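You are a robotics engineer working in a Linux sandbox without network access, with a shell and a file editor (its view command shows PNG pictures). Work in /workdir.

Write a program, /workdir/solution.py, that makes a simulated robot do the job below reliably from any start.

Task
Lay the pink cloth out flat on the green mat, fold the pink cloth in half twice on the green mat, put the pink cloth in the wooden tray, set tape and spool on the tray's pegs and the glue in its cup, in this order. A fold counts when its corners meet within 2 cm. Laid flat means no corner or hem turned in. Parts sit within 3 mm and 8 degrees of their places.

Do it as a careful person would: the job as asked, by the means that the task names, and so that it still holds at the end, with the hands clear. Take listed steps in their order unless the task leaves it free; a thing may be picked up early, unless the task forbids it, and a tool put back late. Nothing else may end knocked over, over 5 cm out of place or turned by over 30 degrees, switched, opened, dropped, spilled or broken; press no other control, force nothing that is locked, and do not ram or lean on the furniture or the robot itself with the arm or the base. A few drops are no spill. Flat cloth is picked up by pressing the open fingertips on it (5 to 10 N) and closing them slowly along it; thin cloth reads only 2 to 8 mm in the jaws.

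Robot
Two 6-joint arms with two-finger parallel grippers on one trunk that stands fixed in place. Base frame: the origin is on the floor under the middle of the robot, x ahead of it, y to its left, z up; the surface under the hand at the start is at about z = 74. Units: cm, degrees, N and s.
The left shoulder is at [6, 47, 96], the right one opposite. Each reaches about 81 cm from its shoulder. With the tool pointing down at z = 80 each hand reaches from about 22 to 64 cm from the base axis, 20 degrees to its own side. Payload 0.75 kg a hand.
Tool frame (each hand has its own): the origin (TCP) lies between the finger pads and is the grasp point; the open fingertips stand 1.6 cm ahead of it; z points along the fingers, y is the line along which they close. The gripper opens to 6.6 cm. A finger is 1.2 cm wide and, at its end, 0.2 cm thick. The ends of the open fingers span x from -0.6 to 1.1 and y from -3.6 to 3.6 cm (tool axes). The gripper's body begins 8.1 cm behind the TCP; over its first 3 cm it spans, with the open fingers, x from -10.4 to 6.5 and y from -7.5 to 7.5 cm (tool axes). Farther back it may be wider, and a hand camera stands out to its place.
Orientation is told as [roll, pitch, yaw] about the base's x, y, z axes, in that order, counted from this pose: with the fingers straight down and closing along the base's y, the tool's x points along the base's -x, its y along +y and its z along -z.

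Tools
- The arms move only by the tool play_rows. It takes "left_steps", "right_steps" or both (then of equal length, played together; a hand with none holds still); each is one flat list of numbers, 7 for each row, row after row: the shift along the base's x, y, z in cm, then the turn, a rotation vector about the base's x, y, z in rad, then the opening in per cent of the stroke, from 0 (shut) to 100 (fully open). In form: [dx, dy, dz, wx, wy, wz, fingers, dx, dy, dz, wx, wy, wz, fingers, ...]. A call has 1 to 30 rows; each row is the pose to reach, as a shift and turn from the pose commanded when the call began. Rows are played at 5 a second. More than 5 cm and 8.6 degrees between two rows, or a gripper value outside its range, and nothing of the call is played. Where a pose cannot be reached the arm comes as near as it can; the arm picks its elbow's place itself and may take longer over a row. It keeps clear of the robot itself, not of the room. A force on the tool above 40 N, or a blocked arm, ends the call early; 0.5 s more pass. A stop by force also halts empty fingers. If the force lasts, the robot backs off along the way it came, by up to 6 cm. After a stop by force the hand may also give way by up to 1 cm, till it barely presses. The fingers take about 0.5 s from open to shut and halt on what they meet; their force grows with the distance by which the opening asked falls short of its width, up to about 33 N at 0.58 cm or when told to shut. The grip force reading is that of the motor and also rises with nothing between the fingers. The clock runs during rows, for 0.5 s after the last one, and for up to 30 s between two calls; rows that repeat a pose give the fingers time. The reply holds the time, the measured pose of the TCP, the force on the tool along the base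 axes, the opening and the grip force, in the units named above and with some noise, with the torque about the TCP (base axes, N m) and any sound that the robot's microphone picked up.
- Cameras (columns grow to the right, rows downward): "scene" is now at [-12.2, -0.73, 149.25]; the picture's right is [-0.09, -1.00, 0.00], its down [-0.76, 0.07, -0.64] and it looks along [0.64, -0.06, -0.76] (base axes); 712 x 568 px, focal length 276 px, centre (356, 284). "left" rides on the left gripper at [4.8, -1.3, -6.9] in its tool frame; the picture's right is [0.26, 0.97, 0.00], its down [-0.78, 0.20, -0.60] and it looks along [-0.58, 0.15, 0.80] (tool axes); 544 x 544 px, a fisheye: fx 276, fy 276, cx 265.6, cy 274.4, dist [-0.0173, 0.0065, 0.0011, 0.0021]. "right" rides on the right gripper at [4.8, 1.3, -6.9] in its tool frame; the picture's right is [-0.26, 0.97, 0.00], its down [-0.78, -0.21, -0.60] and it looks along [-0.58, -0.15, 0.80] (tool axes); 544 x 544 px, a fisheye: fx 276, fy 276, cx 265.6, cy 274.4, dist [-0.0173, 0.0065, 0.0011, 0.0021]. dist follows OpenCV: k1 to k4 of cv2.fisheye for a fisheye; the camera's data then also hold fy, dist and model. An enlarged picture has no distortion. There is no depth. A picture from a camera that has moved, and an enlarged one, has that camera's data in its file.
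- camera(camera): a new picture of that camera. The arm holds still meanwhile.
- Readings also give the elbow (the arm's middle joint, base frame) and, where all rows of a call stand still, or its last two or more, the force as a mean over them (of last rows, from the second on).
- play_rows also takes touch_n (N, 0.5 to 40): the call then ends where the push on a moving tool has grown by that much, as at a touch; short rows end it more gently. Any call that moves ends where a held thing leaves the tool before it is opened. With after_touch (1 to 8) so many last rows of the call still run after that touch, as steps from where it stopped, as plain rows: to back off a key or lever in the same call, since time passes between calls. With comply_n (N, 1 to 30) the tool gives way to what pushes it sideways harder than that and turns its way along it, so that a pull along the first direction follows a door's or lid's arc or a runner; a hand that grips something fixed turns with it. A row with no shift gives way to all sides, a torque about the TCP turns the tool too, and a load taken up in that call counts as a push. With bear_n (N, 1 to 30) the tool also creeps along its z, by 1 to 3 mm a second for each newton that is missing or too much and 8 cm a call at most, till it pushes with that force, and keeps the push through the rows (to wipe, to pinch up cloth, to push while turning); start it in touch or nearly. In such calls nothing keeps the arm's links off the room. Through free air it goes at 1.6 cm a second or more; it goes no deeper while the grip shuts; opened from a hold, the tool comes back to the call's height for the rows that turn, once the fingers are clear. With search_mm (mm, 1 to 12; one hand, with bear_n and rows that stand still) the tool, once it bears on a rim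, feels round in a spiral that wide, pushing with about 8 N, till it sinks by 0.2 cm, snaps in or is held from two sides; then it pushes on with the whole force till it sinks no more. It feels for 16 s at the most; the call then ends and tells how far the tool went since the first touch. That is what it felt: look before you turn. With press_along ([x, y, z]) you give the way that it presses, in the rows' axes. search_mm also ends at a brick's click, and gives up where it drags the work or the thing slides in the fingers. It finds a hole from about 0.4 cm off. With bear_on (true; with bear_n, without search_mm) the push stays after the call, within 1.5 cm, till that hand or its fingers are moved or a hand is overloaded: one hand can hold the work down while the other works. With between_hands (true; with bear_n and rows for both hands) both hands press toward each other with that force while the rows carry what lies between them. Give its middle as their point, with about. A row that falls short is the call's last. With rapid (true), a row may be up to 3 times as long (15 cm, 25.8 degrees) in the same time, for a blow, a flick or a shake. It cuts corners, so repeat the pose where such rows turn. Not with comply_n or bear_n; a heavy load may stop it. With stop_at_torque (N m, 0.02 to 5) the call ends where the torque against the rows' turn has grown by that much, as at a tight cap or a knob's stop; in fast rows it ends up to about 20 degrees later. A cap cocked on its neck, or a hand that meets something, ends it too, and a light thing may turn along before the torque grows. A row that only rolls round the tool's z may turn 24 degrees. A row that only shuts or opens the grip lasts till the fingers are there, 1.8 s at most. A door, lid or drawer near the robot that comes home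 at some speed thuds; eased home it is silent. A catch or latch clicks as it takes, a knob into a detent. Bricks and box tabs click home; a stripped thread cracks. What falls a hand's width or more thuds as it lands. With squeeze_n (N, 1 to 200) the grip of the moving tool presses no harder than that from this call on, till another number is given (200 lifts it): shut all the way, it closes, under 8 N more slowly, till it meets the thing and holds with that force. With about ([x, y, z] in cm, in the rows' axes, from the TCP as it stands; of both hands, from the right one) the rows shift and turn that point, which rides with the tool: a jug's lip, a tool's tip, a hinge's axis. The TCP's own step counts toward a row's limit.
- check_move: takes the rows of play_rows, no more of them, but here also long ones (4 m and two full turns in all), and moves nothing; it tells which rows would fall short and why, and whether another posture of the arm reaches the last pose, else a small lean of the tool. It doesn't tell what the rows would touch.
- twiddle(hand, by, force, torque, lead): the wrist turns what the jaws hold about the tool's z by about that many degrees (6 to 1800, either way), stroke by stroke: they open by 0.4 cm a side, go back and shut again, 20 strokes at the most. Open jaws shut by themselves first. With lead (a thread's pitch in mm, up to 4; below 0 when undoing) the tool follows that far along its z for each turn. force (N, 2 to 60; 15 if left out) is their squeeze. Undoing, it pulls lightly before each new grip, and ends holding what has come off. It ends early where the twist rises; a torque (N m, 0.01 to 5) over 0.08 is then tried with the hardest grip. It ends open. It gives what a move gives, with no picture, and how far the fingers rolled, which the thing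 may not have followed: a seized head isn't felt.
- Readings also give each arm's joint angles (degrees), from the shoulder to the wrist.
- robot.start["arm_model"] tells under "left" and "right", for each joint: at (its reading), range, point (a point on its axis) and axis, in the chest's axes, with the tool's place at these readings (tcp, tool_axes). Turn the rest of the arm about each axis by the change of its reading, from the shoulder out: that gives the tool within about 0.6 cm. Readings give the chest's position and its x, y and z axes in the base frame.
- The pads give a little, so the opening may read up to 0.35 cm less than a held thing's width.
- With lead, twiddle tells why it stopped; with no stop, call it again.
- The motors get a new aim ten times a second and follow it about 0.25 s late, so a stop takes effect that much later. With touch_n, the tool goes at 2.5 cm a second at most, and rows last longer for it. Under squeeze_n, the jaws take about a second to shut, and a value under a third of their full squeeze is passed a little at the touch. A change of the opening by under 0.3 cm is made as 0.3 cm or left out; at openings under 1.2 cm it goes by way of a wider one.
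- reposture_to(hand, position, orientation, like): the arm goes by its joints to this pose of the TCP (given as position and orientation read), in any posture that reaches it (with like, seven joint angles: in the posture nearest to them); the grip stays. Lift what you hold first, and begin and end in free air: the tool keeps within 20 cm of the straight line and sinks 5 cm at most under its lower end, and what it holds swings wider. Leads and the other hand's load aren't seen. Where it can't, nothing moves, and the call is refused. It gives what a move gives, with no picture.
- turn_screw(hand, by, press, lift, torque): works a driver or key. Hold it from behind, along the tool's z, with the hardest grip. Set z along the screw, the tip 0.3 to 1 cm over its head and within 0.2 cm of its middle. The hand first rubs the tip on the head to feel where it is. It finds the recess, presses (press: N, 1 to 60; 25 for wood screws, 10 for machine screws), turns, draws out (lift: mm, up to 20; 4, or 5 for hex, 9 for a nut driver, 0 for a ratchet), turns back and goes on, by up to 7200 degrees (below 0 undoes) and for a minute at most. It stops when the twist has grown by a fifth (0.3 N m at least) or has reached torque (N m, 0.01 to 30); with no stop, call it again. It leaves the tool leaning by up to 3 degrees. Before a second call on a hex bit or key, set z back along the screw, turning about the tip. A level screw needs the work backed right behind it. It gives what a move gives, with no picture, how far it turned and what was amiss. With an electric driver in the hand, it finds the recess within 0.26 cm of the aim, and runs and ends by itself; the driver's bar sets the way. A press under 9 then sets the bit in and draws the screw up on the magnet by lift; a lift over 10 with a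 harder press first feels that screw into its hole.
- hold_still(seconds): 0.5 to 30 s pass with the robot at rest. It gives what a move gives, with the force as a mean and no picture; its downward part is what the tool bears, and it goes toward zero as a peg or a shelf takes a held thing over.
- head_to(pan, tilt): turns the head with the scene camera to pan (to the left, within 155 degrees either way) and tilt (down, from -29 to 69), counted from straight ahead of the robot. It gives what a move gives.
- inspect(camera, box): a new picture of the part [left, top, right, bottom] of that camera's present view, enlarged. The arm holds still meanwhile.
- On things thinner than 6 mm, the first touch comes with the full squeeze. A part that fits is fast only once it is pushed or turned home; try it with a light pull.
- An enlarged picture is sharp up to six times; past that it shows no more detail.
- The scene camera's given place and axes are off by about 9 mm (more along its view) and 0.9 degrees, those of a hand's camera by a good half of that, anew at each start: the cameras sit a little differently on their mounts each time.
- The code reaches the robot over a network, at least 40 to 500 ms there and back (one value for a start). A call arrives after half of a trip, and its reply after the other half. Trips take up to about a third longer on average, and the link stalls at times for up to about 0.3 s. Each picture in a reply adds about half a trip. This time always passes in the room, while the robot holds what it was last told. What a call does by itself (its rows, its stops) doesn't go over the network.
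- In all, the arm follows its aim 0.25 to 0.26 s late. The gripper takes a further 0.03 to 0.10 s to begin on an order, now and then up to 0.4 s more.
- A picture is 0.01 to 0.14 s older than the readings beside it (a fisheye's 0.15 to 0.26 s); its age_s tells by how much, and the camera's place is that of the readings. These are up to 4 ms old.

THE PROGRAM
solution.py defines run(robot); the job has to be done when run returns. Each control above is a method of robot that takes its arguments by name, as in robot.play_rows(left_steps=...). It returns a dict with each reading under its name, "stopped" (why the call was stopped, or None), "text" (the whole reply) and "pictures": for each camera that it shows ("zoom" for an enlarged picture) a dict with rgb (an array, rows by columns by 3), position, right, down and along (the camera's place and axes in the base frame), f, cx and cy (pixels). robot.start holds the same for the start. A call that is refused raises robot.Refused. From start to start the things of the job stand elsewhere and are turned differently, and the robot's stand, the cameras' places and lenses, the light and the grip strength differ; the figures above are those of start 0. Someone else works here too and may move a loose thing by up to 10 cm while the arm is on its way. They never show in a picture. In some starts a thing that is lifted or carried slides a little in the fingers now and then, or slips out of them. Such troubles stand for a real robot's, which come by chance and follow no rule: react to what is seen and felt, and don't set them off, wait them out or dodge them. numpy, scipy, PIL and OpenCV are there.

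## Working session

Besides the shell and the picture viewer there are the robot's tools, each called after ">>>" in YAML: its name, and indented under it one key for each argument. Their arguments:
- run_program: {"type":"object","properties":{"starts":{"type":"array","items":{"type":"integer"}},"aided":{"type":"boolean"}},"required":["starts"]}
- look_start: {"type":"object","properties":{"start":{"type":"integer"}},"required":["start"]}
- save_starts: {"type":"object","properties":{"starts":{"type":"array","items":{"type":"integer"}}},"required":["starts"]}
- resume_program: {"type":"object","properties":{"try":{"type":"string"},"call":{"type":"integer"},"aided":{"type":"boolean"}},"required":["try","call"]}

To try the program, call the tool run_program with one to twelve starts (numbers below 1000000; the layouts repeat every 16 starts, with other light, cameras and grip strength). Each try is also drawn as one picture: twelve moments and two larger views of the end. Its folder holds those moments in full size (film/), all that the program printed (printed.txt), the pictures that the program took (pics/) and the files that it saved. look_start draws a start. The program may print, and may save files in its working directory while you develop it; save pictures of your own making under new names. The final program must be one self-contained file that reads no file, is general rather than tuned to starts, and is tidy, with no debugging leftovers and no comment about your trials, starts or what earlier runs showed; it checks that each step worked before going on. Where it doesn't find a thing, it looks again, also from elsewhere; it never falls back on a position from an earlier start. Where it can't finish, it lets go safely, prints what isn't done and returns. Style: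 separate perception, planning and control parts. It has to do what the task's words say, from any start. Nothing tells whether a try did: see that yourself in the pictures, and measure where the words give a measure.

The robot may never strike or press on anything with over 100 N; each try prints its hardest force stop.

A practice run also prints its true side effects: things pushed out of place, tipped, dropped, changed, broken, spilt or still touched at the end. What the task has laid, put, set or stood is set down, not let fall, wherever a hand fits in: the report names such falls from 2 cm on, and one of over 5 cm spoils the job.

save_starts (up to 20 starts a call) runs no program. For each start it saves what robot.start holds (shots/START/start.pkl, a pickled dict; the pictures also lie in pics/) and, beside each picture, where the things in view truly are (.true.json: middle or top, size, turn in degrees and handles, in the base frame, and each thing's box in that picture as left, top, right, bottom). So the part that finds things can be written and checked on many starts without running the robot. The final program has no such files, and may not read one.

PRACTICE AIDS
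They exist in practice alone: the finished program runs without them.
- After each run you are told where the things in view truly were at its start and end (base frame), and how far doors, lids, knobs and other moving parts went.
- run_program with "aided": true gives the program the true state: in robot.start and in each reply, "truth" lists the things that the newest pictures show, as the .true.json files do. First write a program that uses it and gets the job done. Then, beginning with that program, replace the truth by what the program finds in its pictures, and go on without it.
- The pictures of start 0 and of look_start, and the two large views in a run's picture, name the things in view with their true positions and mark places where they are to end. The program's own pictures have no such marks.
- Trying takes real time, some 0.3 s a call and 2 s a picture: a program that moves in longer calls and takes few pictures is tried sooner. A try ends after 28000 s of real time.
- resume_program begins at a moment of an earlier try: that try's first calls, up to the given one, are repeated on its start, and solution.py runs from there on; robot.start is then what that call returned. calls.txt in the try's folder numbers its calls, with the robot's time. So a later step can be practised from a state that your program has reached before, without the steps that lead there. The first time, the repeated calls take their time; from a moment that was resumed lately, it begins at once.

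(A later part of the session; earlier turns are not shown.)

```bash
cd /workdir; cat src/60_control.py
```

```text
# ======================================================================== control

class Rig:
    """Moves the hands in true coordinates and takes calibrated pictures."""

    def __init__(self, robot):
        self.robot, self.reply = robot, robot.start
        self.arms = {side: Arm(side, robot.start) for side in SIDES}
        self.lag = {side: np.zeros(6) for side in SIDES}
        self.opening = {side: STROKE for side in SIDES}
        self.empty = {side: 0.0 for side in SIDES}
        self.aim = {}
        for side, arm in self.arms.items():
            p, R = arm.read_pose(robot.start)
            self.aim[side] = Place(p + R @ TIPS, bearing(-R[:, 0]))
        self.scene = View(robot.start["pictures"]["scene"])
        self.mat = self.tray = None
        self.standing = {}

    # ---- readings

    def joints(self, side):
        arm = self.arms[side]
        return arm.inverse(*arm.read_pose(self.reply))

    def pose(self, side):
        return self.arms[side].true_pose(self.joints(side))

    def place(self, side):
        return self.aim[side]._replace(p=self.tips(side))

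    def tips(self, side):
        p, R = self.pose(side)
        return p + R @ TIPS

    def width(self, side):
        return self.reply[side + "_width"]

    # ---- pictures

    def scene_view(self, points):
        """An enlarged picture of the scene camera that shows these points."""
        pixels = self.scene.pixels(points)
        size = np.array(self.scene.rgb.shape[1::-1])
        box = np.r_[np.clip(pixels.min(0), 0, size - 20), np.clip(pixels.max(0), 20, size)]
        reply = self.robot.inspect(camera="scene", box=[int(v) for v in box])
        return View(reply["pictures"]["zoom"]).posed(self.scene.p, self.scene.R)

    def table_view(self, centre, half, height=5.0):
        half = np.broadcast_to(half, 2)
        return self.scene_view([at(centre[:2] + half * [i, j], z) for i in (-1, 1) for j in (-1, 1)
                                for z in (TABLE_Z, TABLE_Z + height)])

    def hand_view(self, side, learn=False):
        """A hand camera's picture; with learn, the mat in it also refines the arm's model."""
        arm = self.arms[side]
        view = View(self.robot.camera(camera=side)["pictures"][side])
        if learn:
            guess = arm.corrected(view)
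            located = locate_on_mat(guess, self.mat)
            if located and (len(arm.sightings) < 3 or norm(located.p - guess.p) < 1.0):
                if len(arm.tip_rays) < 5 and self.width(side) > STROKE - 0.1:
                    arm.learn_fingertips(view)
                arm.learn(view, located)
        return arm.corrected(view)

    def survey(self):
        """Finds the tray, to the right of the mat, and the feet of the parts; the right hand is to be parked."""
        centre = self.mat.to_base([0.0, -38.0])
        for half in ((28.0, 30.0), (36.0, 42.0)):
            view = self.table_view(centre, half, 10.0)
            tray = find_tray(view, centre)
            if tray is not None:
                break
            self.go("right", self.rest_place("right").moved([-6.0, -14.0, 6.0]))
        else:
            raise Trouble("the tray is not in view")
        self.tray, self.standing = tray, {}
        for part in PARTS:
            self.spot(view, part, tray.to_base([-14.0, 0.0]), 32.0)

    def spot(self, view, part, centre, half):
        """Notes where a part stands, if this view shows it on the table, the mat or the tray."""
        foot = find_part(view, part, centre, half)
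        if foot is None or self.level_at(foot) != TABLE_Z:
            foot = find_part(view, part, centre, half, TRAY_Z) if foot is None else foot
            foot = None if foot is None else find_part(view, part, foot, 2.0, self.level_at(foot))
        if foot is not None:
            self.standing[part] = foot

    def level_at(self, xy):
        x, y = self.tray.to_local(xy)
        if TRAY_NEAR - 1.0 < x < TRAY_HALF and abs(y) < TRAY_HALF + 1.0:
            return TRAY_Z
        return MAT_Z if np.abs(self.mat.to_local(xy)).max() < MAT_HALF else TABLE_Z

    def room(self, side):
        return Room(self.arms[side], self.tray, self.standing, self.tips(OTHER[side]))

    # ---- motion

    def _leg(self, starts, ends, speed):
        """Joint readings for the rows of one straight leg, the same number for each hand."""
        turns = {s: self.arms[s].way_round(starts[s], ends[s]) for s in ends}
        size = max(max(norm(ends[s].p - starts[s].p), abs(turns[s]) / 3,
                       norm(np.subtract(ends[s][2:], starts[s][2:])) / 3) for s in ends)
        count = 2 + int(size / 1.5)
        tracks, effort = {}, np.full(count - 1, 1e-6)
        for side, end in ends.items():
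            tracks[side] = self.arms[side].track(starts[side], end, turns[side], count)
            p, R = self.arms[side].forward(tracks[side])
            angles = np.linalg.norm(turn_vector(R[1:] @ R[:-1].transpose(0, 2, 1)), axis=1)
            effort = np.max([effort, np.linalg.norm(np.diff(p, axis=0), axis=1) / speed, np.degrees(angles) / 6.8], 0)
        run = np.r_[0.0, np.cumsum(effort)]
        marks = np.linspace(0.0, run[-1], math.ceil(run[-1]) + 1)
        return {s: np.array([np.interp(marks, run, joint) for joint in t.T]).T for s, t in tracks.items()}

    def _commands(self, side, track):
        """Commanded joints for a track, led ahead of it by each joint's friction band."""
        now = self.joints(side)
        fade = np.clip(1.0 - np.arange(len(track)) / min(len(track) - 1, 6), 0.0, 1.0)[:, None]
        track = track + fade * (now - track[0])
        lags, anchor = [self.lag[side]], now.copy()
        for q in track[1:]:
            moves = np.abs(q - anchor) > 0.001
            lags.append(np.where(moves, np.sign(q - anchor) * Arm.FRICTION, lags[-1]))
            anchor[moves] = q[moves]
        self.lag[side] = lags[-1]
        return track + np.array(lags)

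    def follow(self, paths, speed=3.6, settle=0, opening=None, may_stop=False, **options):
        """Moves one or both hands through lists of places; speed is in cm a row."""
        starts, legs = {side: self.place(side) for side in paths}, []
        for ends in zip(*paths.values()):
            ends = dict(zip(paths, ends))
            legs.append(self._leg(starts, ends, speed))
            starts = ends
        poses = {}
        for side in paths:
            track = np.vstack([legs[0][side][:1]] + [leg[side][1:] for leg in legs])
            poses[side] = self._commands(side, track)
            self.aim[side] = starts[side]
            if opening is not None:
                self.opening[side] = opening
        while self._too_long(poses).any():
            gaps = np.nonzero(self._too_long(poses))[0]
            poses = {s: np.insert(q, gaps + 1, (q[gaps] + q[gaps + 1]) / 2, 0) for s, q in poses.items()}
        poses = {s: self.arms[s].forward(np.vstack([q] + [q[-1:]] * settle)) for s, q in poses.items()}
        count = len(next(iter(poses.values()))[0]) - 1
        bounds = np.linspace(0, count, math.ceil(count / 30) + 1).round().astype(int)
        for first, last in zip(bounds[:-1], bounds[1:]):
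            rows = {side: np.c_[p[first + 1:last + 1] - p[first], turn_vector(R[first + 1:last + 1] @ R[first].T),
                                np.full(last - first, self.opening[side])] for side, (p, R) in poses.items()}
            stopped = self.play(rows, **options)
            if stopped:
                for side in paths:
                    self.lag[side] = np.zeros(6)
                    self.aim[side] = self.place(side)._replace(heading=bearing(self.pose(side)[1][:, 1]) - 90.0)
                if may_stop:
                    return stopped
                raise Trouble(stopped)
        return None

    def _too_long(self, commands):
        long = False
        for side, q in commands.items():
            p, R = self.arms[side].forward(q)
            turns = np.linalg.norm(turn_vector(R[1:] @ R[:-1].transpose(0, 2, 1)), axis=1)
            long = long | (np.linalg.norm(np.diff(p, axis=0), axis=1) > 4.9) | (np.degrees(turns) > 8.4)
        return long

    def play(self, rows, **options):
        """Plays rows whose last column is the opening in cm; returns why it stopped, if it did."""
        scale = [1, 1, 1, 1, 1, 1, 100.0 / STROKE]
        steps = {side + "_steps": [round(float(v), 5) for v in (np.asarray(r) * scale).ravel()]
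                 for side, r in rows.items()}
        self.reply = self.robot.play_rows(**steps, **options)
        return self.reply["stopped"]

    def go(self, side, *places, **options):
        return self.follow({side: places}, **options)

    def reach(self, side, place, tolerance, tries=3, speed=2.0):
        """Goes to a place and corrects until the hand is there."""
        for _ in range(tries):
            if norm(self.tips(side) - place.p) < tolerance:
                break
            self.go(side, place, settle=1, speed=speed)

    def home_in(self, places, tolerance, slack=0.0):
        """Comes down to places the same way each time, so that the joints' friction repeats, till they are met.

        Up to slack is borne in other directions than that in which the fingers close.
        """
        def is_met(side, place):
            miss = self.tips(side) - place.p
            return abs(miss[:2] @ toward(place.heading + 90.0)) < tolerance and norm(miss) < max(tolerance, slack)

        for _ in range(4):
            backs = {side: at(0.8 * toward(self.arms[side].azimuth(p.p) + 140.0), 1.1) for side, p in places.items()}
            self.follow({side: [p.moved(backs[side])._replace(roll=p.roll + 1.5), p] for side, p in places.items()},
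                        speed=0.7, settle=1)
            places = {side: place for side, place in places.items() if not is_met(side, place)}
            if not places:
                break

    def sink(self, side, depth, **options):
        """Goes slowly straight down, with no allowance for joints that turn round."""
        depths = np.linspace(0.0, depth, 2 + int(depth / 0.2))[1:]
        return self.play({side: [[0, 0, -d, 0, 0, 0, self.opening[side]] for d in depths]}, **options)

    def fingers(self, sides, *openings, **options):
        """Works the fingers through these openings while the hands stand still."""
        for side in sides:
            self.opening[side] = openings[-1]
        return self.play({side: [[0, 0, 0, 0, 0, 0, w] for w in openings] for side in sides}, **options)

    def rest_place(self, side):
        p = at(self.arms[side].shoulder[:2] + 27.0 * toward(-SIGN[side] * 8.0), 102.0)
        return Place(p, self.arms[side].azimuth(p))

    def way_up(self, side, z):
        """Places that lift a hand to at least this height, and then to where it can turn clear of the other one."""
        start, away = self.place(side), (self.tips(side) - self.tips(OTHER[side]))[:2]
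        top = self.arms[side].upright(start).at_height(max(start.p[2], z))
        return [start.at_height(min(start.p[2] + 4.0, top.p[2])), top.moved(at(unit(away) * np.clip(27.0 - norm(away), 0.0, 8.0), 0.0))]

    def park(self, *sides):
        """Lifts open hands and takes them out of the scene camera's way."""
        paths = {side: self.way_up(side, 86.0) + [self.rest_place(side)] for side in sides
                 if norm(self.tips(side) - self.rest_place(side).p) > 2.0}
        if paths:
            self.follow(paths, may_stop=True)
        for side in paths:
            twist, bend = self.reply[side + "_joint angles"][4:6]
            if abs(twist) > 60.0 or bend < 20.0 or norm(self.tips(side) - self.rest_place(side).p) > 5.0:
                self.untangle(side)

    def untangle(self, side):
        """Brings an arm that has stuck, or whose wrist has turned over, to its rest place in its usual posture."""
        rest = self.rest_place(side)
        self.go(side, self.place(side).at_height(max(self.tips(side)[2], 97.0)), may_stop=True)
        self.reply = self.robot.reposture_to(hand=side, position=[float(v) for v in rest.p + TIP_AHEAD * UP],
                                             orientation=[0.0, 0.0, rest.heading],
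                                             like=list(self.robot.start[side + "_joint angles"]))
        self.lag[side], self.aim[side] = np.zeros(6), rest

    def gather(self, sides, opening):
        """Presses the open fingertips on the table and closes them slowly along it."""
        width = self.opening[sides[0]]
        closing = np.linspace(width, opening, 1 + math.ceil((width - opening) / 0.9))
        if self.fingers(sides, *[width] * 11, *closing, opening, opening, bear_n=6.0, press_along=DOWNWARD):
            self.fingers(sides, opening, opening)

    def shut(self, *sides):
        if self.fingers(sides, 0.0):
            self.fingers(sides, 0.0)

    def holds(self, side):
        return self.opening[side] == 0.0 and self.width(side) > self.empty[side] + 0.105

    def let_go_safely(self):
        """Lowers what the hands hold until it is borne, opens them and takes them away."""
        try:
            for side in SIDES:
                if self.holds(side):
                    self.go(side, self.place(side).at_height(TABLE_Z + 1.5), speed=1.0, touch_n=8.0, may_stop=True)
            self.fingers(SIDES, STROKE)
            self.park(*SIDES)
        except (Trouble, self.robot.Refused) as trouble:
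            print("could not take the hands away:", trouble)

    # ---- calibration

    def calibrate(self):
        """Ties the scene camera and both arms to the mat, whose lines give true poses."""
        self.follow({side: [self.rest_place(side)] for side in SIDES}, opening=0.0, settle=3)
        self.empty = {side: self.width(side) for side in SIDES}
        self.scene = View(self.robot.camera(camera="scene")["pictures"]["scene"])
        mat = find_mat(self.scene)
        if mat is None:
            raise Trouble("the mat is not in view")
        view = self.table_view(mat.origin, MAT_HALF + 4.0, 0.0)
        mat = find_mat(view) or mat
        fit = fit_grid(view, mat.yaw, rough=False)
        if fit is not None:
            R, phase, height = fit
            view = view.posed(at(view.p, MAT_Z + height), turn("z", mat.yaw) @ R)
            mat = mat._replace(origin=(find_mat(view) or mat).origin)
            mat = mat._replace(origin=mat.to_base(wrap(mat.to_local(view.p) - phase, 2.0)))
            self.scene = self.scene.posed(view.p, view.R)
        self.mat = mat
        near = ((-15, 16, 86, 0), (-14, 17, 82, 55), (6, 17, 83, -10), (-3, 15, 79, -45), (-3, 4, 84, -35))
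        turns = {"left": (0, 1, 2, 3, 4), "right": (4, 3, 2, 1, 0)}
        for step in range(len(near)):
            paths = {}
            for side in SIDES:
                x, y, z, spin = near[turns[side][step]]
                p = at(mat.to_base([x, SIGN[side] * y]), z)
                paths[side] = [Place(p, self.arms[side].azimuth(p) + SIGN[side] * spin)]
            self.follow(paths, opening=STROKE, settle=2)
            for side in SIDES:
                self.hand_view(side, learn=True)
        if min(len(arm.sightings) for arm in self.arms.values()) < 2:
            raise Trouble("the hand cameras do not see the mat")
        self.park(*SIDES)
        self.survey()
```

```bash
cd /workdir; cat src/70_spread.py
```

```text
# ======================================================================== the job: cloth

class ClothHands:
    """Finds the cloth, takes hold of it and lets go of it."""

    def __init__(self, rig):
        self.rig = rig

    def holding(self):
        return [side for side in SIDES if self.rig.holds(side)]

    def look(self):
        """The cloth's outline; where it is missing or cut off, the free hands leave and the view widens."""
        rig, centre = self.rig, np.array([47.0, 12.0])
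        outline = find_cloth(rig.table_view(centre, (27.0, 48.0)), centre, 60.0)
        if outline is None or np.abs(outline.points - centre)[:, 1].max() > 47.0:
            rig.park(*[side for side in SIDES if side not in self.holding()])
            outline = find_cloth(rig.table_view(centre * [1, 0], (40.0, 75.0)), centre * [1, 0], 75.0)
        if outline is None:
            raise Trouble("the cloth is not in view")
        return outline

    def hover(self, outline, places, opening):
        """Takes hands to just over these places, and makes sure that a loose cloth still lies as it did."""
        rig, loose = self.rig, not self.holding()
        rig.follow({side: rig.way_up(side, MAT_Z + 9.0) + [place.moved(9.0 * UP), place.moved(3.0 * UP)]
                    for side, place in places.items()}, opening=opening)
        if loose:
            now = find_cloth(rig.table_view(outline.middle, 32.0), outline.middle, 36.0)
            if now is not None and not outline.holds(now, 1.3):
                raise Trouble("the cloth has been moved")

    def take(self, outline, grips, arch_width=ARCH_WIDTH):
        """Takes the cloth with these grips, which are of one kind; tells whether all their hands hold it."""
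        rig, sides = self.rig, [grip.side for grip in grips]
        self.hover(outline, {grip.side: grip.stand for grip in grips}, PINCH_WIDTH)
        rig.follow({grip.side: [grip.stand.moved(0.5 * UP)] for grip in grips}, speed=1.2, settle=1)
        if grips[0].blade is None:
            rig.gather(sides, 0.0)
            return self.lift(sides, 3.0)
        rig.gather(sides, arch_width)
        self.slip_under(grips)
        return all(rig.holds(side) for side in sides)

    def slip_under(self, grips):
        """Hands that have just raised arches lean over, slide a finger under them, go on to the corners, and shut.

        They go to their corners in turn, since together they would drag the cloth along.
        """
        rig, depth, strokes = self.rig, BITE + 0.3, {}
        for grip in grips:
            edge = grip.nook.point((rig.tips(grip.side)[:2] - grip.nook.xy) @ grip.nook.along, 0.3)
            strokes[grip.side] = Stroke(grip.blade, edge, grip.nook.inward, rig.level_at(edge))
        rig.follow({side: [rig.place(side).moved(4.0 * UP), stroke.place(-3.0, 5.0, 0.0)._replace(roll=stroke.blade.roll / 5)]
                    for side, stroke in strokes.items()}, speed=1.5, opening=ARCH_WIDTH)
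        self.slide_in(strokes, BLADE_WIDTH)
        rig.follow({side: [stroke.place(depth - 0.6, 0.5, BLADE_WIDTH)] for side, stroke in strokes.items()}, speed=0.8)
        for grip in grips:
            corner, floor = grip.nook.point(grip.tail, depth), strokes[grip.side].floor - MAT_Z
            rig.go(grip.side, grip.blade.place(corner, floor + 0.6, BLADE_WIDTH), speed=0.8, settle=1)
            rig.go(grip.side, *[grip.blade.place(corner, floor + 0.8, width) for width in (2.0, 1.0)], opening=2.0, speed=0.8)
            rig.shut(grip.side)

    def slide_in(self, strokes, width):
        """The lower fingers come down before the edge and cross it along the floor; if one catches, a little higher."""
        def paths(*steps):
            return {side: [stroke.place(depth, height, width) for depth, height in steps] for side, stroke in strokes.items()}

        rig = self.rig
        rig.follow(paths((-3.5, 2.5), (-2.0, 0.8)), opening=width, speed=2.0, settle=2)
        if rig.follow(paths((-1.4, SKIM), (0.7, SKIM)), speed=0.5, touch_n=22.0, may_stop=True):
            rig.follow({side: [rig.place(side).moved(0.6 * UP), *path] for side, path in paths((0.7, SKIM + 0.3)).items()},
                       speed=0.5)

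    def slide_round(self, outline, places):
        """Shut fingertips press lightly on the cloth and slide it; places tells where they are from 0 to 1 of the way."""
        rig, pressing = self.rig, dict(bear_n=2.0, press_along=DOWNWARD)
        self.hover(outline, places(0.0), 0.0)
        rig.follow({side: [place.moved(1.1 * UP)] for side, place in places(0.0).items()}, speed=1.2, settle=1)
        rig.fingers(SIDES, *[0.0] * 9, **pressing)
        steps = [places(u) for u in np.linspace(0.0, 1.0, 7)[1:]]
        rig.follow({side: [step[side].at_height(rig.tips(side)[2]) for step in steps] for side in SIDES}, speed=1.3, **pressing)
        rig.park(*SIDES)

    def lift(self, sides, height):
        """Lifts hands that have just shut on the cloth; tells whether they all hold it."""
        rig = self.rig
        rig.follow({side: [rig.place(side).moved(height * UP)] for side in sides}, speed=1.5, may_stop=True)
        return all(rig.holds(side) for side in sides)

    def release(self, *sides, park=True, gap=1.4):
        """Opens the fingers; those of a hand that is rolled over open only by a gap, and are drawn out backward."""
        rig = self.rig
        rolled = [side for side in sides if abs(rig.aim[side].roll) > 20.0]
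        for group, opening in (([side for side in sides if side not in rolled], PINCH_WIDTH),
                               ([side for side in rolled if rig.opening[side] < gap], gap)):
            if group:
                rig.fingers(group, opening)
        if rolled:
            backs = {side: -unit(rig.pose(side)[1][:2, 2]) for side in rolled}
            rig.follow({side: [rig.place(side).moved(at(d * back, z)) for d, z in ((2.0, 1.0), (4.0, 2.0), (6.0, 6.0))]
                        for side, back in backs.items()}, speed=1.2, may_stop=True)
        if park:
            rig.park(*sides)

    def put_down(self):
        """Lowers whatever the hands still hold, and lets go of it."""
        rig, held = self.rig, self.holding()
        if any(rig.tips(side)[2] > MAT_Z + 4.0 for side in held):
            rig.follow({side: [rig.place(side).at_height(MAT_Z + 3.0)._replace(tilt=0.0)] for side in held}, may_stop=True)
        self.release(*SIDES)


class Pair:
    """Two upright hands on the cloth, which move like the ends of one bar so that the cloth is never twisted.

    The bar's heading is the way that it faces with the left hand on its left. The drape is the way
    in which the cloth leaves the hands: 0 is ahead, 90 downward and 180 backward.
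    """
    drape = 90.0

    def __init__(self, rig):
        self.rig = rig
        left, right = (rig.tips(side)[:2] for side in SIDES)
        self.middle, self.heading, self.span = (left + right) / 2, bearing(left - right) - 90.0, norm(left - right)
        self.offsets = {side: rig.aim[side].heading - self.heading for side in SIDES}

    def hand_place(self, side, p, heading, drape):
        return self.rig.arms[side].allowed(Place(p, heading + self.offsets[side]))

    def places(self, middle, height, drape=90.0, heading=None):
        heading = self.heading if heading is None else heading
        return {side: self.hand_place(side, at(middle + SIGN[side] * toward(heading + 90.0) * self.span / 2, MAT_Z + height),
                                      heading, drape) for side in SIDES}

    def follow(self, *steps, **options):
        self.rig.follow({side: [step[side] for step in steps] for side in SIDES}, **options)
        if not all(self.rig.holds(side) for side in SIDES):
            raise Trouble("the cloth has slipped out")

    def hang(self, middle, height):
        """Lifts the cloth clear of the table and turns the bar square to the mat."""
        turning = wrap(self.rig.mat.yaw - self.heading)
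        steps = [self.places(self.middle + u * (middle - self.middle), np.interp(u, (0, 1), (12.0, height)),
                             np.interp(u, (-0.3, 0.7), (self.drape, 90.0)), self.heading + u * turning)
                 for u in (0.1, 0.35, 0.7, 1.0)]
        self.heading += turning
        self.follow({side: self.rig.place(side).moved(4.0 * UP) for side in SIDES}, *steps, speed=3.0, settle=1)

    def stretch(self, most):
        """Draws the hands apart until the cloth between them is taut, or this long."""
        rig = self.rig
        for side in 3 * SIDES:
            before = self.span
            if before > most - 2.0:
                self.span = max(before, min(before + 1.0, most))
                return
            rig.fingers([side], *[0.0] * 10, bear_n=2.0, press_along=[0, SIGN[side], 0])
            self.span = norm(rig.tips("left") - rig.tips("right"))
            if self.span - before < 1.2:
                self.span -= 0.5
                return


class LeaningPair(Pair):
    """Two hands that hold the corners of one end by their faces; they lean outward and turn over with the cloth."""

    def __init__(self, rig, body):
        """Body is the way along the side hems from the corners that are held."""
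        super().__init__(rig)
        self.drape = 0.0 if toward(self.heading) @ body > 0 else 180.0

    def hand_place(self, side, p, heading, drape):
        return sideways_place(side, p, heading, max(drape - self.drape, -60.0))

    def set_down(self, goal, approach):
        """Lays the held end down going forward; the approach gives how far short of the goal it is, its height and drape."""
        steps = approach + ((2.5, 5.5, 148.0), (0.5, 3.0, 160.0))
        self.follow(*[self.places(goal - short * toward(self.heading), height, drape) for short, height, drape in steps],
                    speed=1.7, settle=1)
        self.follow(self.places(goal, 1.8, 160.0), speed=1.0, settle=1)


class Spreader(ClothHands):
    """Opens the cloth out by hanging it up and laying it down as a trail, from better grips each time."""
    # The way down on which the free hem is only just dragged, so that it cannot tuck itself under.
    DESCENT = ((34.5, 32.5, 90.0), (31.0, 31.0, 90.0), (27.0, 29.0, 90.0), (21.0, 25.0, 93.0), (15.0, 20.0, 98.0),
               (9.5, 13.5, 110.0), (5.5, 8.8, 130.0))
    ONE_LAYER = 0.215            # the most that a single layer reads between the fingers

    def __init__(self, rig, folded):
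        super().__init__(rig)
        self.goal = room_on_mat(rig.mat, (47.0, -2.0), CLOTH / 2)
        self.preferred = unit([1.0, 1.0]) * folded       # where a folded cloth has its open corners
        self.lays = 0            # lays from two hands since the cloth was last taken as a heap
        self.near_misses = 0     # lays that left the cloth nearly flat
        self.heaps = 0           # times that it was taken as a heap
        self.clean = []          # the hands that hold a corner and nothing else, the latest last

    def run(self):
        """Works on the cloth until it lies flat on the mat."""
        for _ in range(40):
            try:
                sheet = Sheet(self.look(), self.rig.mat)
                if self.is_flat(sheet) and self.is_placed(sheet):
                    return
                self.work_on(sheet)
            except Trouble as trouble:
                print("spreading:", trouble)
                self.put_down()
        raise Trouble("the cloth does not lie flat")

    def is_flat(self, sheet):
        """Handling leaves creases, so that small flaws count for less after several lays."""
        return sheet.flaw_as_open() < min(0.8 + 0.15 * self.near_misses, 1.6)

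    def is_placed(self, sheet):
        rig = self.rig
        return (sheet.extent < MAT_HALF - 0.3 and norm(sheet.corners.mean(0) - self.goal) < 5.0
                and all(plan_bite(rig.room(side), sheet.outline, near_nook(sheet, side)) for side in SIDES))

    def work_on(self, sheet):
        is_open = sheet.cover > (0.45 if self.lays else 0.6) and self.lays < (10 if sheet.cover > 0.85 else 5)
        grips = is_open and end_grips({side: self.rig.room(side) for side in SIDES}, sheet.outline)
        if grips:
            self.near_misses += sheet.flaw_as_open() < 2.5
            self.lays += 1
            self.lay_from_end(sheet.outline, grips)
        else:
            self.lays, self.clean = 0, []
            self.find_diagonal(sheet.outline)
            self.find_end()
            self.lays = 1

    def take_one_of(self, sides, outline, find, first=0):
        """One of these hands takes one of the grips that find offers, the cheapest first; returns that hand."""
        for tries in range(first, first + 3):
            grips = sorted((grip for side in sides for grip in find(self.rig.room(side), outline)), key=lambda grip: grip.cost)
            if not grips:
                break
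            grip = grips[tries % len(grips)]
            self.clean = [side for side in self.clean if side != grip.side and self.rig.holds(side)]
            if self.take(outline, [grip]):
                thin = self.rig.width(grip.side) < self.rig.empty[grip.side] + self.ONE_LAYER
                self.clean += [grip.side] * bool(grip.blade and grip.tail < ASKEW_TAIL and thin)
                return grip.side
            self.release(grip.side)
            outline = self.look()
        raise Trouble("the hand found no hold")

    def trail(self, side):
        """Hangs the cloth from one hand and lays it down behind that hand; returns its outline."""
        rig, sign = self.rig, SIGN[side]
        top, low = np.array([27.0, -sign * 13.0, 123.0]), np.array([67.0, sign * 13.0, MAT_Z + 2.0])
        top, low = (Place(p, -sign * 35.0) for p in (top, low))
        upright = rig.arms[side].upright(rig.place(side)).moved(8.0 * UP)
        rig.go(side, upright, upright.at_height(max(upright.p[2], 100.0)), top, settle=3)
        rig.go(side, low.moved(at(4.0 * unit((top.p - low.p)[:2]), 1.5)), low, speed=3.0)
        outline = self.look()
        if not rig.holds(side) or outline.depth(low.p) < -12.0:
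            raise Trouble("the cloth has slipped out")
        return outline

    def find_diagonal(self, outline):
        """Passes the trail's tip from hand to hand until they hold it far apart, one of them by a corner alone."""
        side = self.take_one_of(SIDES, outline, lambda room, o: heap_grips(room, o, self.preferred), self.heaps // 2)
        self.heaps, self.preferred = self.heaps + 1, np.zeros(2)
        for trails, least in enumerate((30.0, 30.0, 27.0, 25.0, 25.0)):
            outline, held = self.trail(side), self.rig.tips(side)[:2]
            length = norm(far_tip(outline, held).xy - held)
            if length < least:
                self.release(side)
                outline = self.look()
            tail = ASKEW_TAIL if self.clean and length > CLOTH + 4.0 else LOOSE_TAIL
            side = self.take_one_of([hand for hand in SIDES if hand not in self.holding()], outline,
                                    lambda room, o: tip_grips(room, o, held, tail))
            if len(self.holding()) == 2:
                if self.clean or trails >= 2:
                    self.clean = self.clean or [side]
                    return
                self.release(OTHER[side])
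        raise Trouble("the cloth stays bunched")

    def lay_roughly(self, y, most):
        """Hangs the cloth from both hands, at most this far apart, and lays it down behind them."""
        pair = Pair(self.rig)
        pair.hang(np.array([32.0, y]), CLOTH + 1.0)
        pair.stretch(most)
        pair.follow(pair.places(np.array([25.0, y]), CLOTH), settle=4)
        pair.follow(*[pair.places(np.array([x, y]), z) for x, z in ((33.0, 30.0), (44.0, 22.0), (57.0, 8.0), (64.0, 2.0))],
                    speed=2.5)
        if pair.span < 19.0:
            raise Trouble("the hands hold the cloth too close together")

    def find_end(self):
        """Lays the cloth from both hands; one keeps its corner and the other takes a trailing one, until a whole end trails."""
        rig, keeper = self.rig, self.clean[-1]
        for lays in range(4):
            picker = OTHER[keeper]
            self.lay_roughly(0.0, CLOTH + 3.0)
            outline, held, other = self.look(), rig.tips(keeper)[:2], rig.tips(picker)[:2]
            if lays == 3 or (outline.area > 0.5 * CLOTH ** 2 and any(abs(facing) > 140.0 for facing, _ in open_ends(outline))):
                break
            self.release(picker, park=False)
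            self.take_one_of([picker], outline, lambda room, o: trailing_grips(room, o, held, other))
            keeper = self.clean[-1] if self.clean else picker
        self.release(*SIDES)

    def lay_from_end(self, outline, grips):
        """Hangs the cloth from both corners of one end, and lays it down so that it is drawn smooth at the last."""
        if not self.take(outline, grips):
            raise Trouble("a corner is not in the hand")
        if grips[0].blade is None:
            self.lay_roughly(0.0, CLOTH - 2 * BITE)
        else:
            pair, ahead = LeaningPair(self.rig, grips[0].nook.along), toward(self.rig.mat.yaw)
            end = self.goal + (CLOTH / 2 - TAIL) * ahead
            pair.hang(end - 31.0 * ahead, CLOTH + 1.5)
            pair.stretch(CLOTH - 2 * BITE)
            pair.follow(pair.places(end - 37.5 * ahead, CLOTH + 1.0), speed=2.0, settle=4)
            pair.set_down(end, self.DESCENT)
        self.release(*SIDES)
```

```bash
cd /workdir; cat src/75_fold.py src/90_parts.py src/95_job.py
```

```text
class Folder(ClothHands):
    """Folds the open cloth into a strip, and the strip into a packet."""
    STRIP_BERTHS = (7.5, 5.8, 8.6, 6.6)      # where the arch is raised, try by try: not every spot lifts both layers

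    def __init__(self, rig, patience):
        super().__init__(rig)
        self.patience = patience

    def checked(self, folds):
        """How the cloth lies, if it is folded truly this often."""
        sheet = Sheet(self.look(), self.rig.mat)
        if (sheet.flaw_as_folded(folds) if folds else sheet.flaw_as_open() / 1.7) > self.patience:
            raise Spoilt(f"the cloth does not lie true after {folds} folds")
        if sheet.extent > MAT_HALF and folds != 1:
            raise Spoilt("the cloth is not on the mat")
        return sheet

    def attempt(self, step, folds):
        """Does a step on the cloth, which is folded this often; again after a mishap that left it so."""
        for tries in range(4):
            sheet = self.checked(folds)
            try:
                return step(sheet, tries)
            except Trouble as trouble:
                print("folding:", trouble)
                self.put_down()
        raise Spoilt("the cloth could not be picked up")

    def run(self):
        self.attempt(self.fold_once, 0)
        self.attempt(self.fold_again, 1)
        self.checked(2)

    def near_grips(self, sheet, berth):
        grips = [plan_bite(self.rig.room(side), sheet.outline, near_nook(sheet, side), berth) for side in SIDES]
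        if not all(grips):
            raise Spoilt("the cloth is out of place")
        return grips

    def fold_once(self, sheet, tries):
        if not self.take(sheet.outline, self.near_grips(sheet, ARCH_BERTH + 1.2 * (tries % 2))):
            raise Trouble("a corner is not in the hand")
        self.turn_over(sheet, self.overhangs(sheet), 0.5)

    def fold_again(self, strip, tries):
        """Turns the strip lengthwise, takes its near end, and turns that over onto the far end."""
        goal = room_on_mat(self.rig.mat, (46.5, -3.0), (CLOTH / 2, CLOTH / 4))
        if norm(strip.corners.mean(0) - goal) > 2.5 or strip.sides[0] < strip.sides[1]:
            self.turn_strip(strip, goal)
            strip = self.checked(1)
        berth = self.STRIP_BERTHS[tries]
        if not self.take(strip.outline, [leaning_apart(grip, berth) for grip in self.near_grips(strip, berth)], 1.8):
            raise Trouble("a corner is not in the hand")
        overhangs = self.overhangs(strip)
        self.check_layers(near_nook(strip, "left"), overhangs[0][0])
        self.turn_over(strip, overhangs, 0.8)

    def turn_strip(self, strip, goal):
        """Slides the strip to the goal, its crease to the right."""
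        middle, k = strip.corners.mean(0), int(strip.sides[0] > strip.sides[1])
        way = bearing(strip.middles[k] - strip.middles[k + 2]) % 360.0

        def places(u):
            now = way + u * (180.0 + self.rig.mat.yaw - way)
            return {side: Place(at(middle + u * (goal - middle) + SIGN[side] * (11.0 + 0.3 * u) * toward(now), MAT_Z),
                                now - (260.0 if side == "left" else 90.0)) for side in SIDES}

        self.slide_round(strip.outline, places)

    def overhangs(self, sheet):
        """For each hand that has just taken a near corner, how far that stands out backward and outward."""
        rig, middle = self.rig, sheet.corners.mean(0)
        view, overhangs = rig.table_view(sheet.middles[1], (8.0, sheet.sides[1] / 2 + 5.0)), []
        for side in SIDES:
            nook, tips = near_nook(sheet, side), rig.tips(side)
            outline = find_cloth(view, middle, 30.0, tips[2])
            seen = outline.overhang(tips[:2], -nook.along, -nook.inward) if outline else None
            overhangs.append(np.array([TAIL, BITE - 0.5]) if seen is None else np.clip(seen, 0.5, (4.5, 3.2)))
        return overhangs

    def check_layers(self, nook, tail):
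        """Lifts the left hand's corner a little, to see that no layer stays behind."""
        rig, start = self.rig, self.rig.place("left")
        rig.go("left", start.moved(at(2.0 * nook.along + 1.2 * nook.inward, 5.0)), speed=1.5, settle=1)
        if self.look().depth(start.p[:2] - 0.7 * tail * nook.along) > -2.2:
            rig.go("left", start.moved(at(-0.5 * nook.inward, 0.0)), speed=1.5, settle=1)
            raise Trouble("a layer is not in the hand")

    def turn_over(self, sheet, overhangs, left_weight):
        """Lifts the near end, which draws the cloth straight, sees where the far end then lies, and lays it on that.

        The weight tells how much the left corner counts where both cannot be met.
        """
        rig = self.rig
        pair = LeaningPair(rig, toward(rig.mat.yaw))
        pair.span = min(sheet.sides[1], CLOTH) - overhangs[0][1] - overhangs[1][1] - 0.2

        def far_end(sheet):
            """The bar's middle and heading with the held corners on the far ones."""
            across = unit(sheet.corners[0] - sheet.corners[3])
            left, right = (sheet.corners[k] - tail * toward(bearing(across) - 90.0) - SIGN[side] * 0.87 * bite * across
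                           for side, k, (tail, bite) in zip(SIDES, (0, 3), overhangs))
            half = unit(left - right) * pair.span / 2
            return left_weight * (left - half) + (1.0 - left_weight) * (right + half), bearing(half) - 90.0

        goal, heading = far_end(sheet)
        raised = goal - (CLOTH - 3.0) * toward(heading)
        pair.follow(pair.places(pair.middle, 5.0, 15.0), pair.places((pair.middle + raised) / 2, 9.5, 40.0, heading),
                    pair.places(raised, 15.0, 70.0, heading), speed=1.7, settle=2)
        goal, pair.heading = far_end(Sheet(self.look(), rig.mat))
        pair.set_down(goal, ((13.0, 13.0, 100.0), (7.0, 9.5, 125.0)))
        self.release(*SIDES)


class Stower(ClothHands):
    """Pinches the packet's closed corner, which ties its layers together, and draws it into the tray."""
    SIDE = "right"
    DEPTH = 3.7                  # from the corner to the pinch
    HIGH = 4.6
    # In the tray's frame: x, y, height and heading. The bend swings the trailing packet square to the tray.
    WAY_IN = ((-3.0, 12.0, HIGH, 95.0), (-4.0, -2.0, HIGH, 92.0), (-2.0, -5.5, HIGH, 100.0), (4.0, -6.4, 3.6, 125.0),
              (6.8, -6.5, 1.8, 135.0))

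    def run(self):
        rig = self.rig
        way = rig.mat.yaw + 45.0                 # from the closed corner to the packet's middle
        for _ in range(5):
            rig.survey()
            outline = self.look()
            if not outline.is_packet():
                break
            if self.is_stowed():
                return
            try:
                self.take_packet(Sheet(outline, Frame(outline.middle, way - 45.0)))
                try:
                    self.draw_in()
                finally:
                    way = rig.aim[self.SIDE].heading
            except Trouble as trouble:
                print("stowing:", trouble)
            self.put_down()
        self.fetch(self.look())
        raise Spoilt("the cloth does not lie folded in the tray")

    def is_stowed(self):
        tray = self.rig.tray
        outline = find_cloth(self.rig.table_view(tray.origin, 22.0), tray.origin, 22.0, TRAY_Z + 0.4)
        return bool(outline) and outline.is_packet() and np.abs(tray.to_local(outline.points)).max() < TRAY_HALF - 0.3

    def take_packet(self, packet):
        rig, corner = self.rig, packet.corners[2]
        way = bearing(packet.corners.mean(0) - corner)
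        stand = plan_touch(rig.arms[self.SIDE], corner + self.DEPTH * toward(way), way)
        if stand is None or abs(np.abs(rig.tray.to_local(stand.p)).max() - TRAY_HALF) < 3.6:
            raise Trouble("the packet's corner is not free")
        if not self.take(packet.outline, [Grip(self.SIDE, stand.at_height(rig.level_at(stand.p)))]):
            raise Trouble("the packet is not in the hand")

    def draw_in(self):
        """The hand always moves away from the packet, which trails on the table and over the rim."""
        rig, side, start = self.rig, self.SIDE, self.rig.place(self.SIDE)
        middle, (_, y) = start.p[:2] + 8.5 * toward(start.heading), rig.tray.to_local(start.p)
        if y > TRAY_HALF + 10.0:
            turning = wrap(100.0 - start.heading)
            rig.go(side, *[Place(at(middle - (9.2 + 7.0 * u) * toward(start.heading + u * turning), MAT_Z + self.HIGH),
                                 start.heading + 0.8 * u * turning) for u in (0.3, 0.65, 1.0)], speed=1.5)
            rig.tray = find_tray(rig.table_view(rig.tray.origin, 30.0), rig.tray.origin) or rig.tray
        steps = [step for step in self.WAY_IN[:-1] if step[1] < y - 3.0] + [self.WAY_IN[-1]]
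        rig.go(side, *[Place(at(rig.tray.to_base(step[:2]), MAT_Z + step[2]), rig.tray.yaw + step[3]) for step in steps],
               speed=1.4, settle=1)
        rig.fingers([side], 4.5)
        rig.go(side, rig.place(side).moved(7.0 * UP), speed=1.5)

    def fetch(self, outline):
        """Takes a cloth that lies badly in or by the tray back to the mat."""
        rig, side, tray = self.rig, self.SIDE, self.rig.tray
        if np.abs(tray.to_local(outline.points)).max(1).min() > TRAY_HALF + 4.0:
            return
        spots = np.mgrid[-7.0:7.1:1.0, -7.0:30.1:1.0].reshape(2, -1).T
        spots = tray.to_base(spots[np.abs(spots[:, 1] - TRAY_HALF) > 5.0])
        spot = max(spots, key=outline.depth)
        place = plan_touch(rig.arms[side], spot, tray.yaw)
        if place and outline.depth(spot) > 0.0 and self.take(outline, [Grip(side, place.moved(0.6 * UP))]):
            over_mat = Place(at(rig.mat.origin, MAT_Z + 30.0), tray.yaw)
            rig.go(side, rig.place(side).at_height(over_mat.p[2]), over_mat, over_mat.moved([0.0, -6.0, -26.0]), may_stop=True)
        self.put_down()


# ======================================================================== the job: parts

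class Hold(NamedTuple):
    """A held part's foot and axis in the tool's axes, the foot counted from the fingertips."""
    foot: np.ndarray
    axis: np.ndarray


class Setter:
    """Sets the parts on their pegs and in the cup, with the right hand."""
    SIDE = "right"

    def __init__(self, rig):
        self.rig, self.arm = rig, rig.arms[self.SIDE]

    def is_seated(self, part, foot):
        return foot is not None and norm(self.rig.tray.to_local(foot) - part.seat) < 0.35

    def run(self):
        rig = self.rig
        for _ in range(9):
            try:
                rig.park(self.SIDE)
                rig.survey()
                part = next((part for part in PARTS if not self.is_seated(part, self.find(part))), None)
                if part is None:
                    return
                foot = rig.standing.pop(part)
                self.set(part, foot, rig.room(self.SIDE))
            except Trouble as trouble:
                print("setting:", trouble)
        raise Trouble("not all parts are in their places")

    def find(self, part):
        """A part's foot; one that the scene camera does not show is looked for with the hand's camera."""
        rig = self.rig
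        for spot in rig.tray.to_base([[-17.0, 2.0], [-17.0, -17.0], [-17.0, 17.0], [0.0, -15.0]]):
            if part in rig.standing:
                break
            rig.go(self.SIDE, Place(at(spot, TABLE_Z + 18.0), rig.tray.yaw), opening=STROKE, settle=2)
            rig.spot(rig.hand_view(self.SIDE), part, spot, 16.0)
        if part not in rig.standing:
            raise Trouble(f"the {part.name} is not in view")
        return rig.standing[part]

    def grips(self, part):
        return abs(self.rig.width(self.SIDE) - 2 * part.radius + 0.2) < 0.5

    def set(self, part, foot, room):
        """Takes a part to its seat; if it does not go home there, it is put back where it stood."""
        rig, side = self.rig, self.SIDE
        try:
            hold = self.pick(part, foot, room)
            home = rig.place(side)
            route = room.route(part, home, self.over_seat(part, hold, part.lip + 1.3))
            try:
                rig.go(side, *route[:2], speed=2.0)
                rig.go(side, *route[2:], speed=2.0, settle=2)
                if not any(self.insert(part, hold) for _ in range(3)):
                    raise Trouble(f"the {part.name} does not go home")
            except Trouble:
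                if self.grips(part):
                    rig.go(side, rig.place(side).at_height(route[2].p[2]), route[1], route[0], speed=1.5, settle=1)
                    rig.go(side, home, speed=0.6, touch_n=10.0, may_stop=True)
                raise
        finally:
            rig.fingers([side], max(grasp_opening(part), rig.opening[side]))
            rig.go(side, rig.place(side).moved((part.height - part.grip + 2.0) * UP), speed=1.5, may_stop=True)

    def pick(self, part, expected, room):
        rig, side = self.rig, self.SIDE
        grasp = room.grasp(part, expected)
        above = grasp.at_height(expected[2] + max(part.height, 3.0) + 1.5)
        if part.height > 5.0:
            above = above.moved(at(-3.0 * toward(above.heading), 0.0))
        rig.go(side, above.at_height(TABLE_Z + 15.0), above, opening=STROKE, settle=2)
        foot = refit_part(rig.hand_view(side), part, expected)
        if foot is None:
            raise Trouble(f"the {part.name} is not where it was")
        grasp = grasp._replace(p=foot + part.grip * UP)
        rig.opening[side] = grasp_opening(part)
        rig.home_in({side: grasp.at_height(foot[2] + part.height + 0.5)}, 0.2)
        rig.go(side, grasp, speed=1.0, settle=1)
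        rig.fingers([side], 0.0, 0.0, squeeze_n=part.squeeze)
        if not self.grips(part):
            raise Trouble(f"the {part.name} is not in the hand")
        R = rig.pose(side)[1]
        return Hold((foot - rig.tips(side)) @ R * [1, 0, 1], UP @ R * [1, 0, 1])

    def over_seat(self, part, hold, height):
        """The place at which the held part stands upright, this high over its seat."""
        tilt = math.degrees(math.atan2(-hold.axis[0], -hold.axis[2]))
        place = Place(at(self.rig.tray.to_base(part.seat), TRAY_Z + height), self.rig.tray.yaw, tilt)
        return place.moved(-self.arm.rotation(place) @ hold.foot)

    def sight(self, part, hold):
        """Sees the tray and the held part in one picture; returns how the part is held."""
        rig = self.rig
        view, tips, R = rig.hand_view(self.SIDE), rig.tips(self.SIDE), rig.pose(self.SIDE)[1]
        self.rig.tray = fit_tray(view, self.rig.tray) or self.rig.tray
        foot, axis, share = fit_part(view, part, tips + R @ hold.foot, turn("z", rig.aim[self.SIDE].heading),
                                     (0.2, 0.05, 0.06, 0.003, 0.02))
        if share < 0.35:
            raise Trouble(f"the {part.name} has shifted in the hand")
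        return Hold((foot - tips) @ R, axis @ R)

    def height_over_seat(self, hold):
        return (self.rig.tips(self.SIDE) + self.rig.pose(self.SIDE)[1] @ hold.foot)[2] - TRAY_Z

    def insert(self, part, hold):
        """One try at lowering the part onto its seat; after a miss it is over the seat again."""
        rig, side = self.rig, self.SIDE
        hold = self.sight(part, hold)
        rig.home_in({side: self.over_seat(part, hold, part.lip + 0.3)}, 0.08)
        rig.sink(side, 1.2, touch_n=5.0)
        if self.height_over_seat(hold) > part.lip - 0.55:
            rig.fingers([side], 0.0, 0.0, 0.0, bear_n=6.0, search_mm=3, press_along=DOWNWARD)
        hold = self.sight(part, hold)
        if self.height_over_seat(hold) > part.lip - 0.55:
            rig.go(side, self.over_seat(part, hold, part.lip + 1.0), speed=1.0, settle=2)
            return False
        rig.go(side, self.over_seat(part, hold, 0.0), speed=0.6, settle=1, may_stop=True)
        return True


# ======================================================================== the whole job

def fold_and_stow(rig, todo):
    """Takes the cloth through its steps; where one fails, the cloth is spread out afresh."""
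    steps = list(todo)
    for tries, patience in enumerate((1.0, 1.0, 1.1, 1.2, 1.4, 2.0)):
        todo[:] = steps
        Spreader(rig, folded=tries > 0).run()
        todo.pop(0)
        try:
            Folder(rig, patience).run()
            todo.pop(0)
            Stower(rig).run()
            todo.pop(0)
            return
        except (Spoilt, Trouble) as trouble:
            print("starting over with the cloth:", trouble)
            ClothHands(rig).put_down()
    raise Trouble("the cloth keeps failing")


def run(robot):
    rig = Rig(robot)
    todo = ["lay the cloth out flat", "fold it twice", "put it in the tray", "set tape, spool and glue"]
    try:
        rig.calibrate()
        fold_and_stow(rig, todo)
        Setter(rig).run()
    except (Trouble, robot.Refused) as trouble:
        print(f"gave up ({trouble}); not done: {', '.join(todo)}")
        rig.let_go_safely()
```

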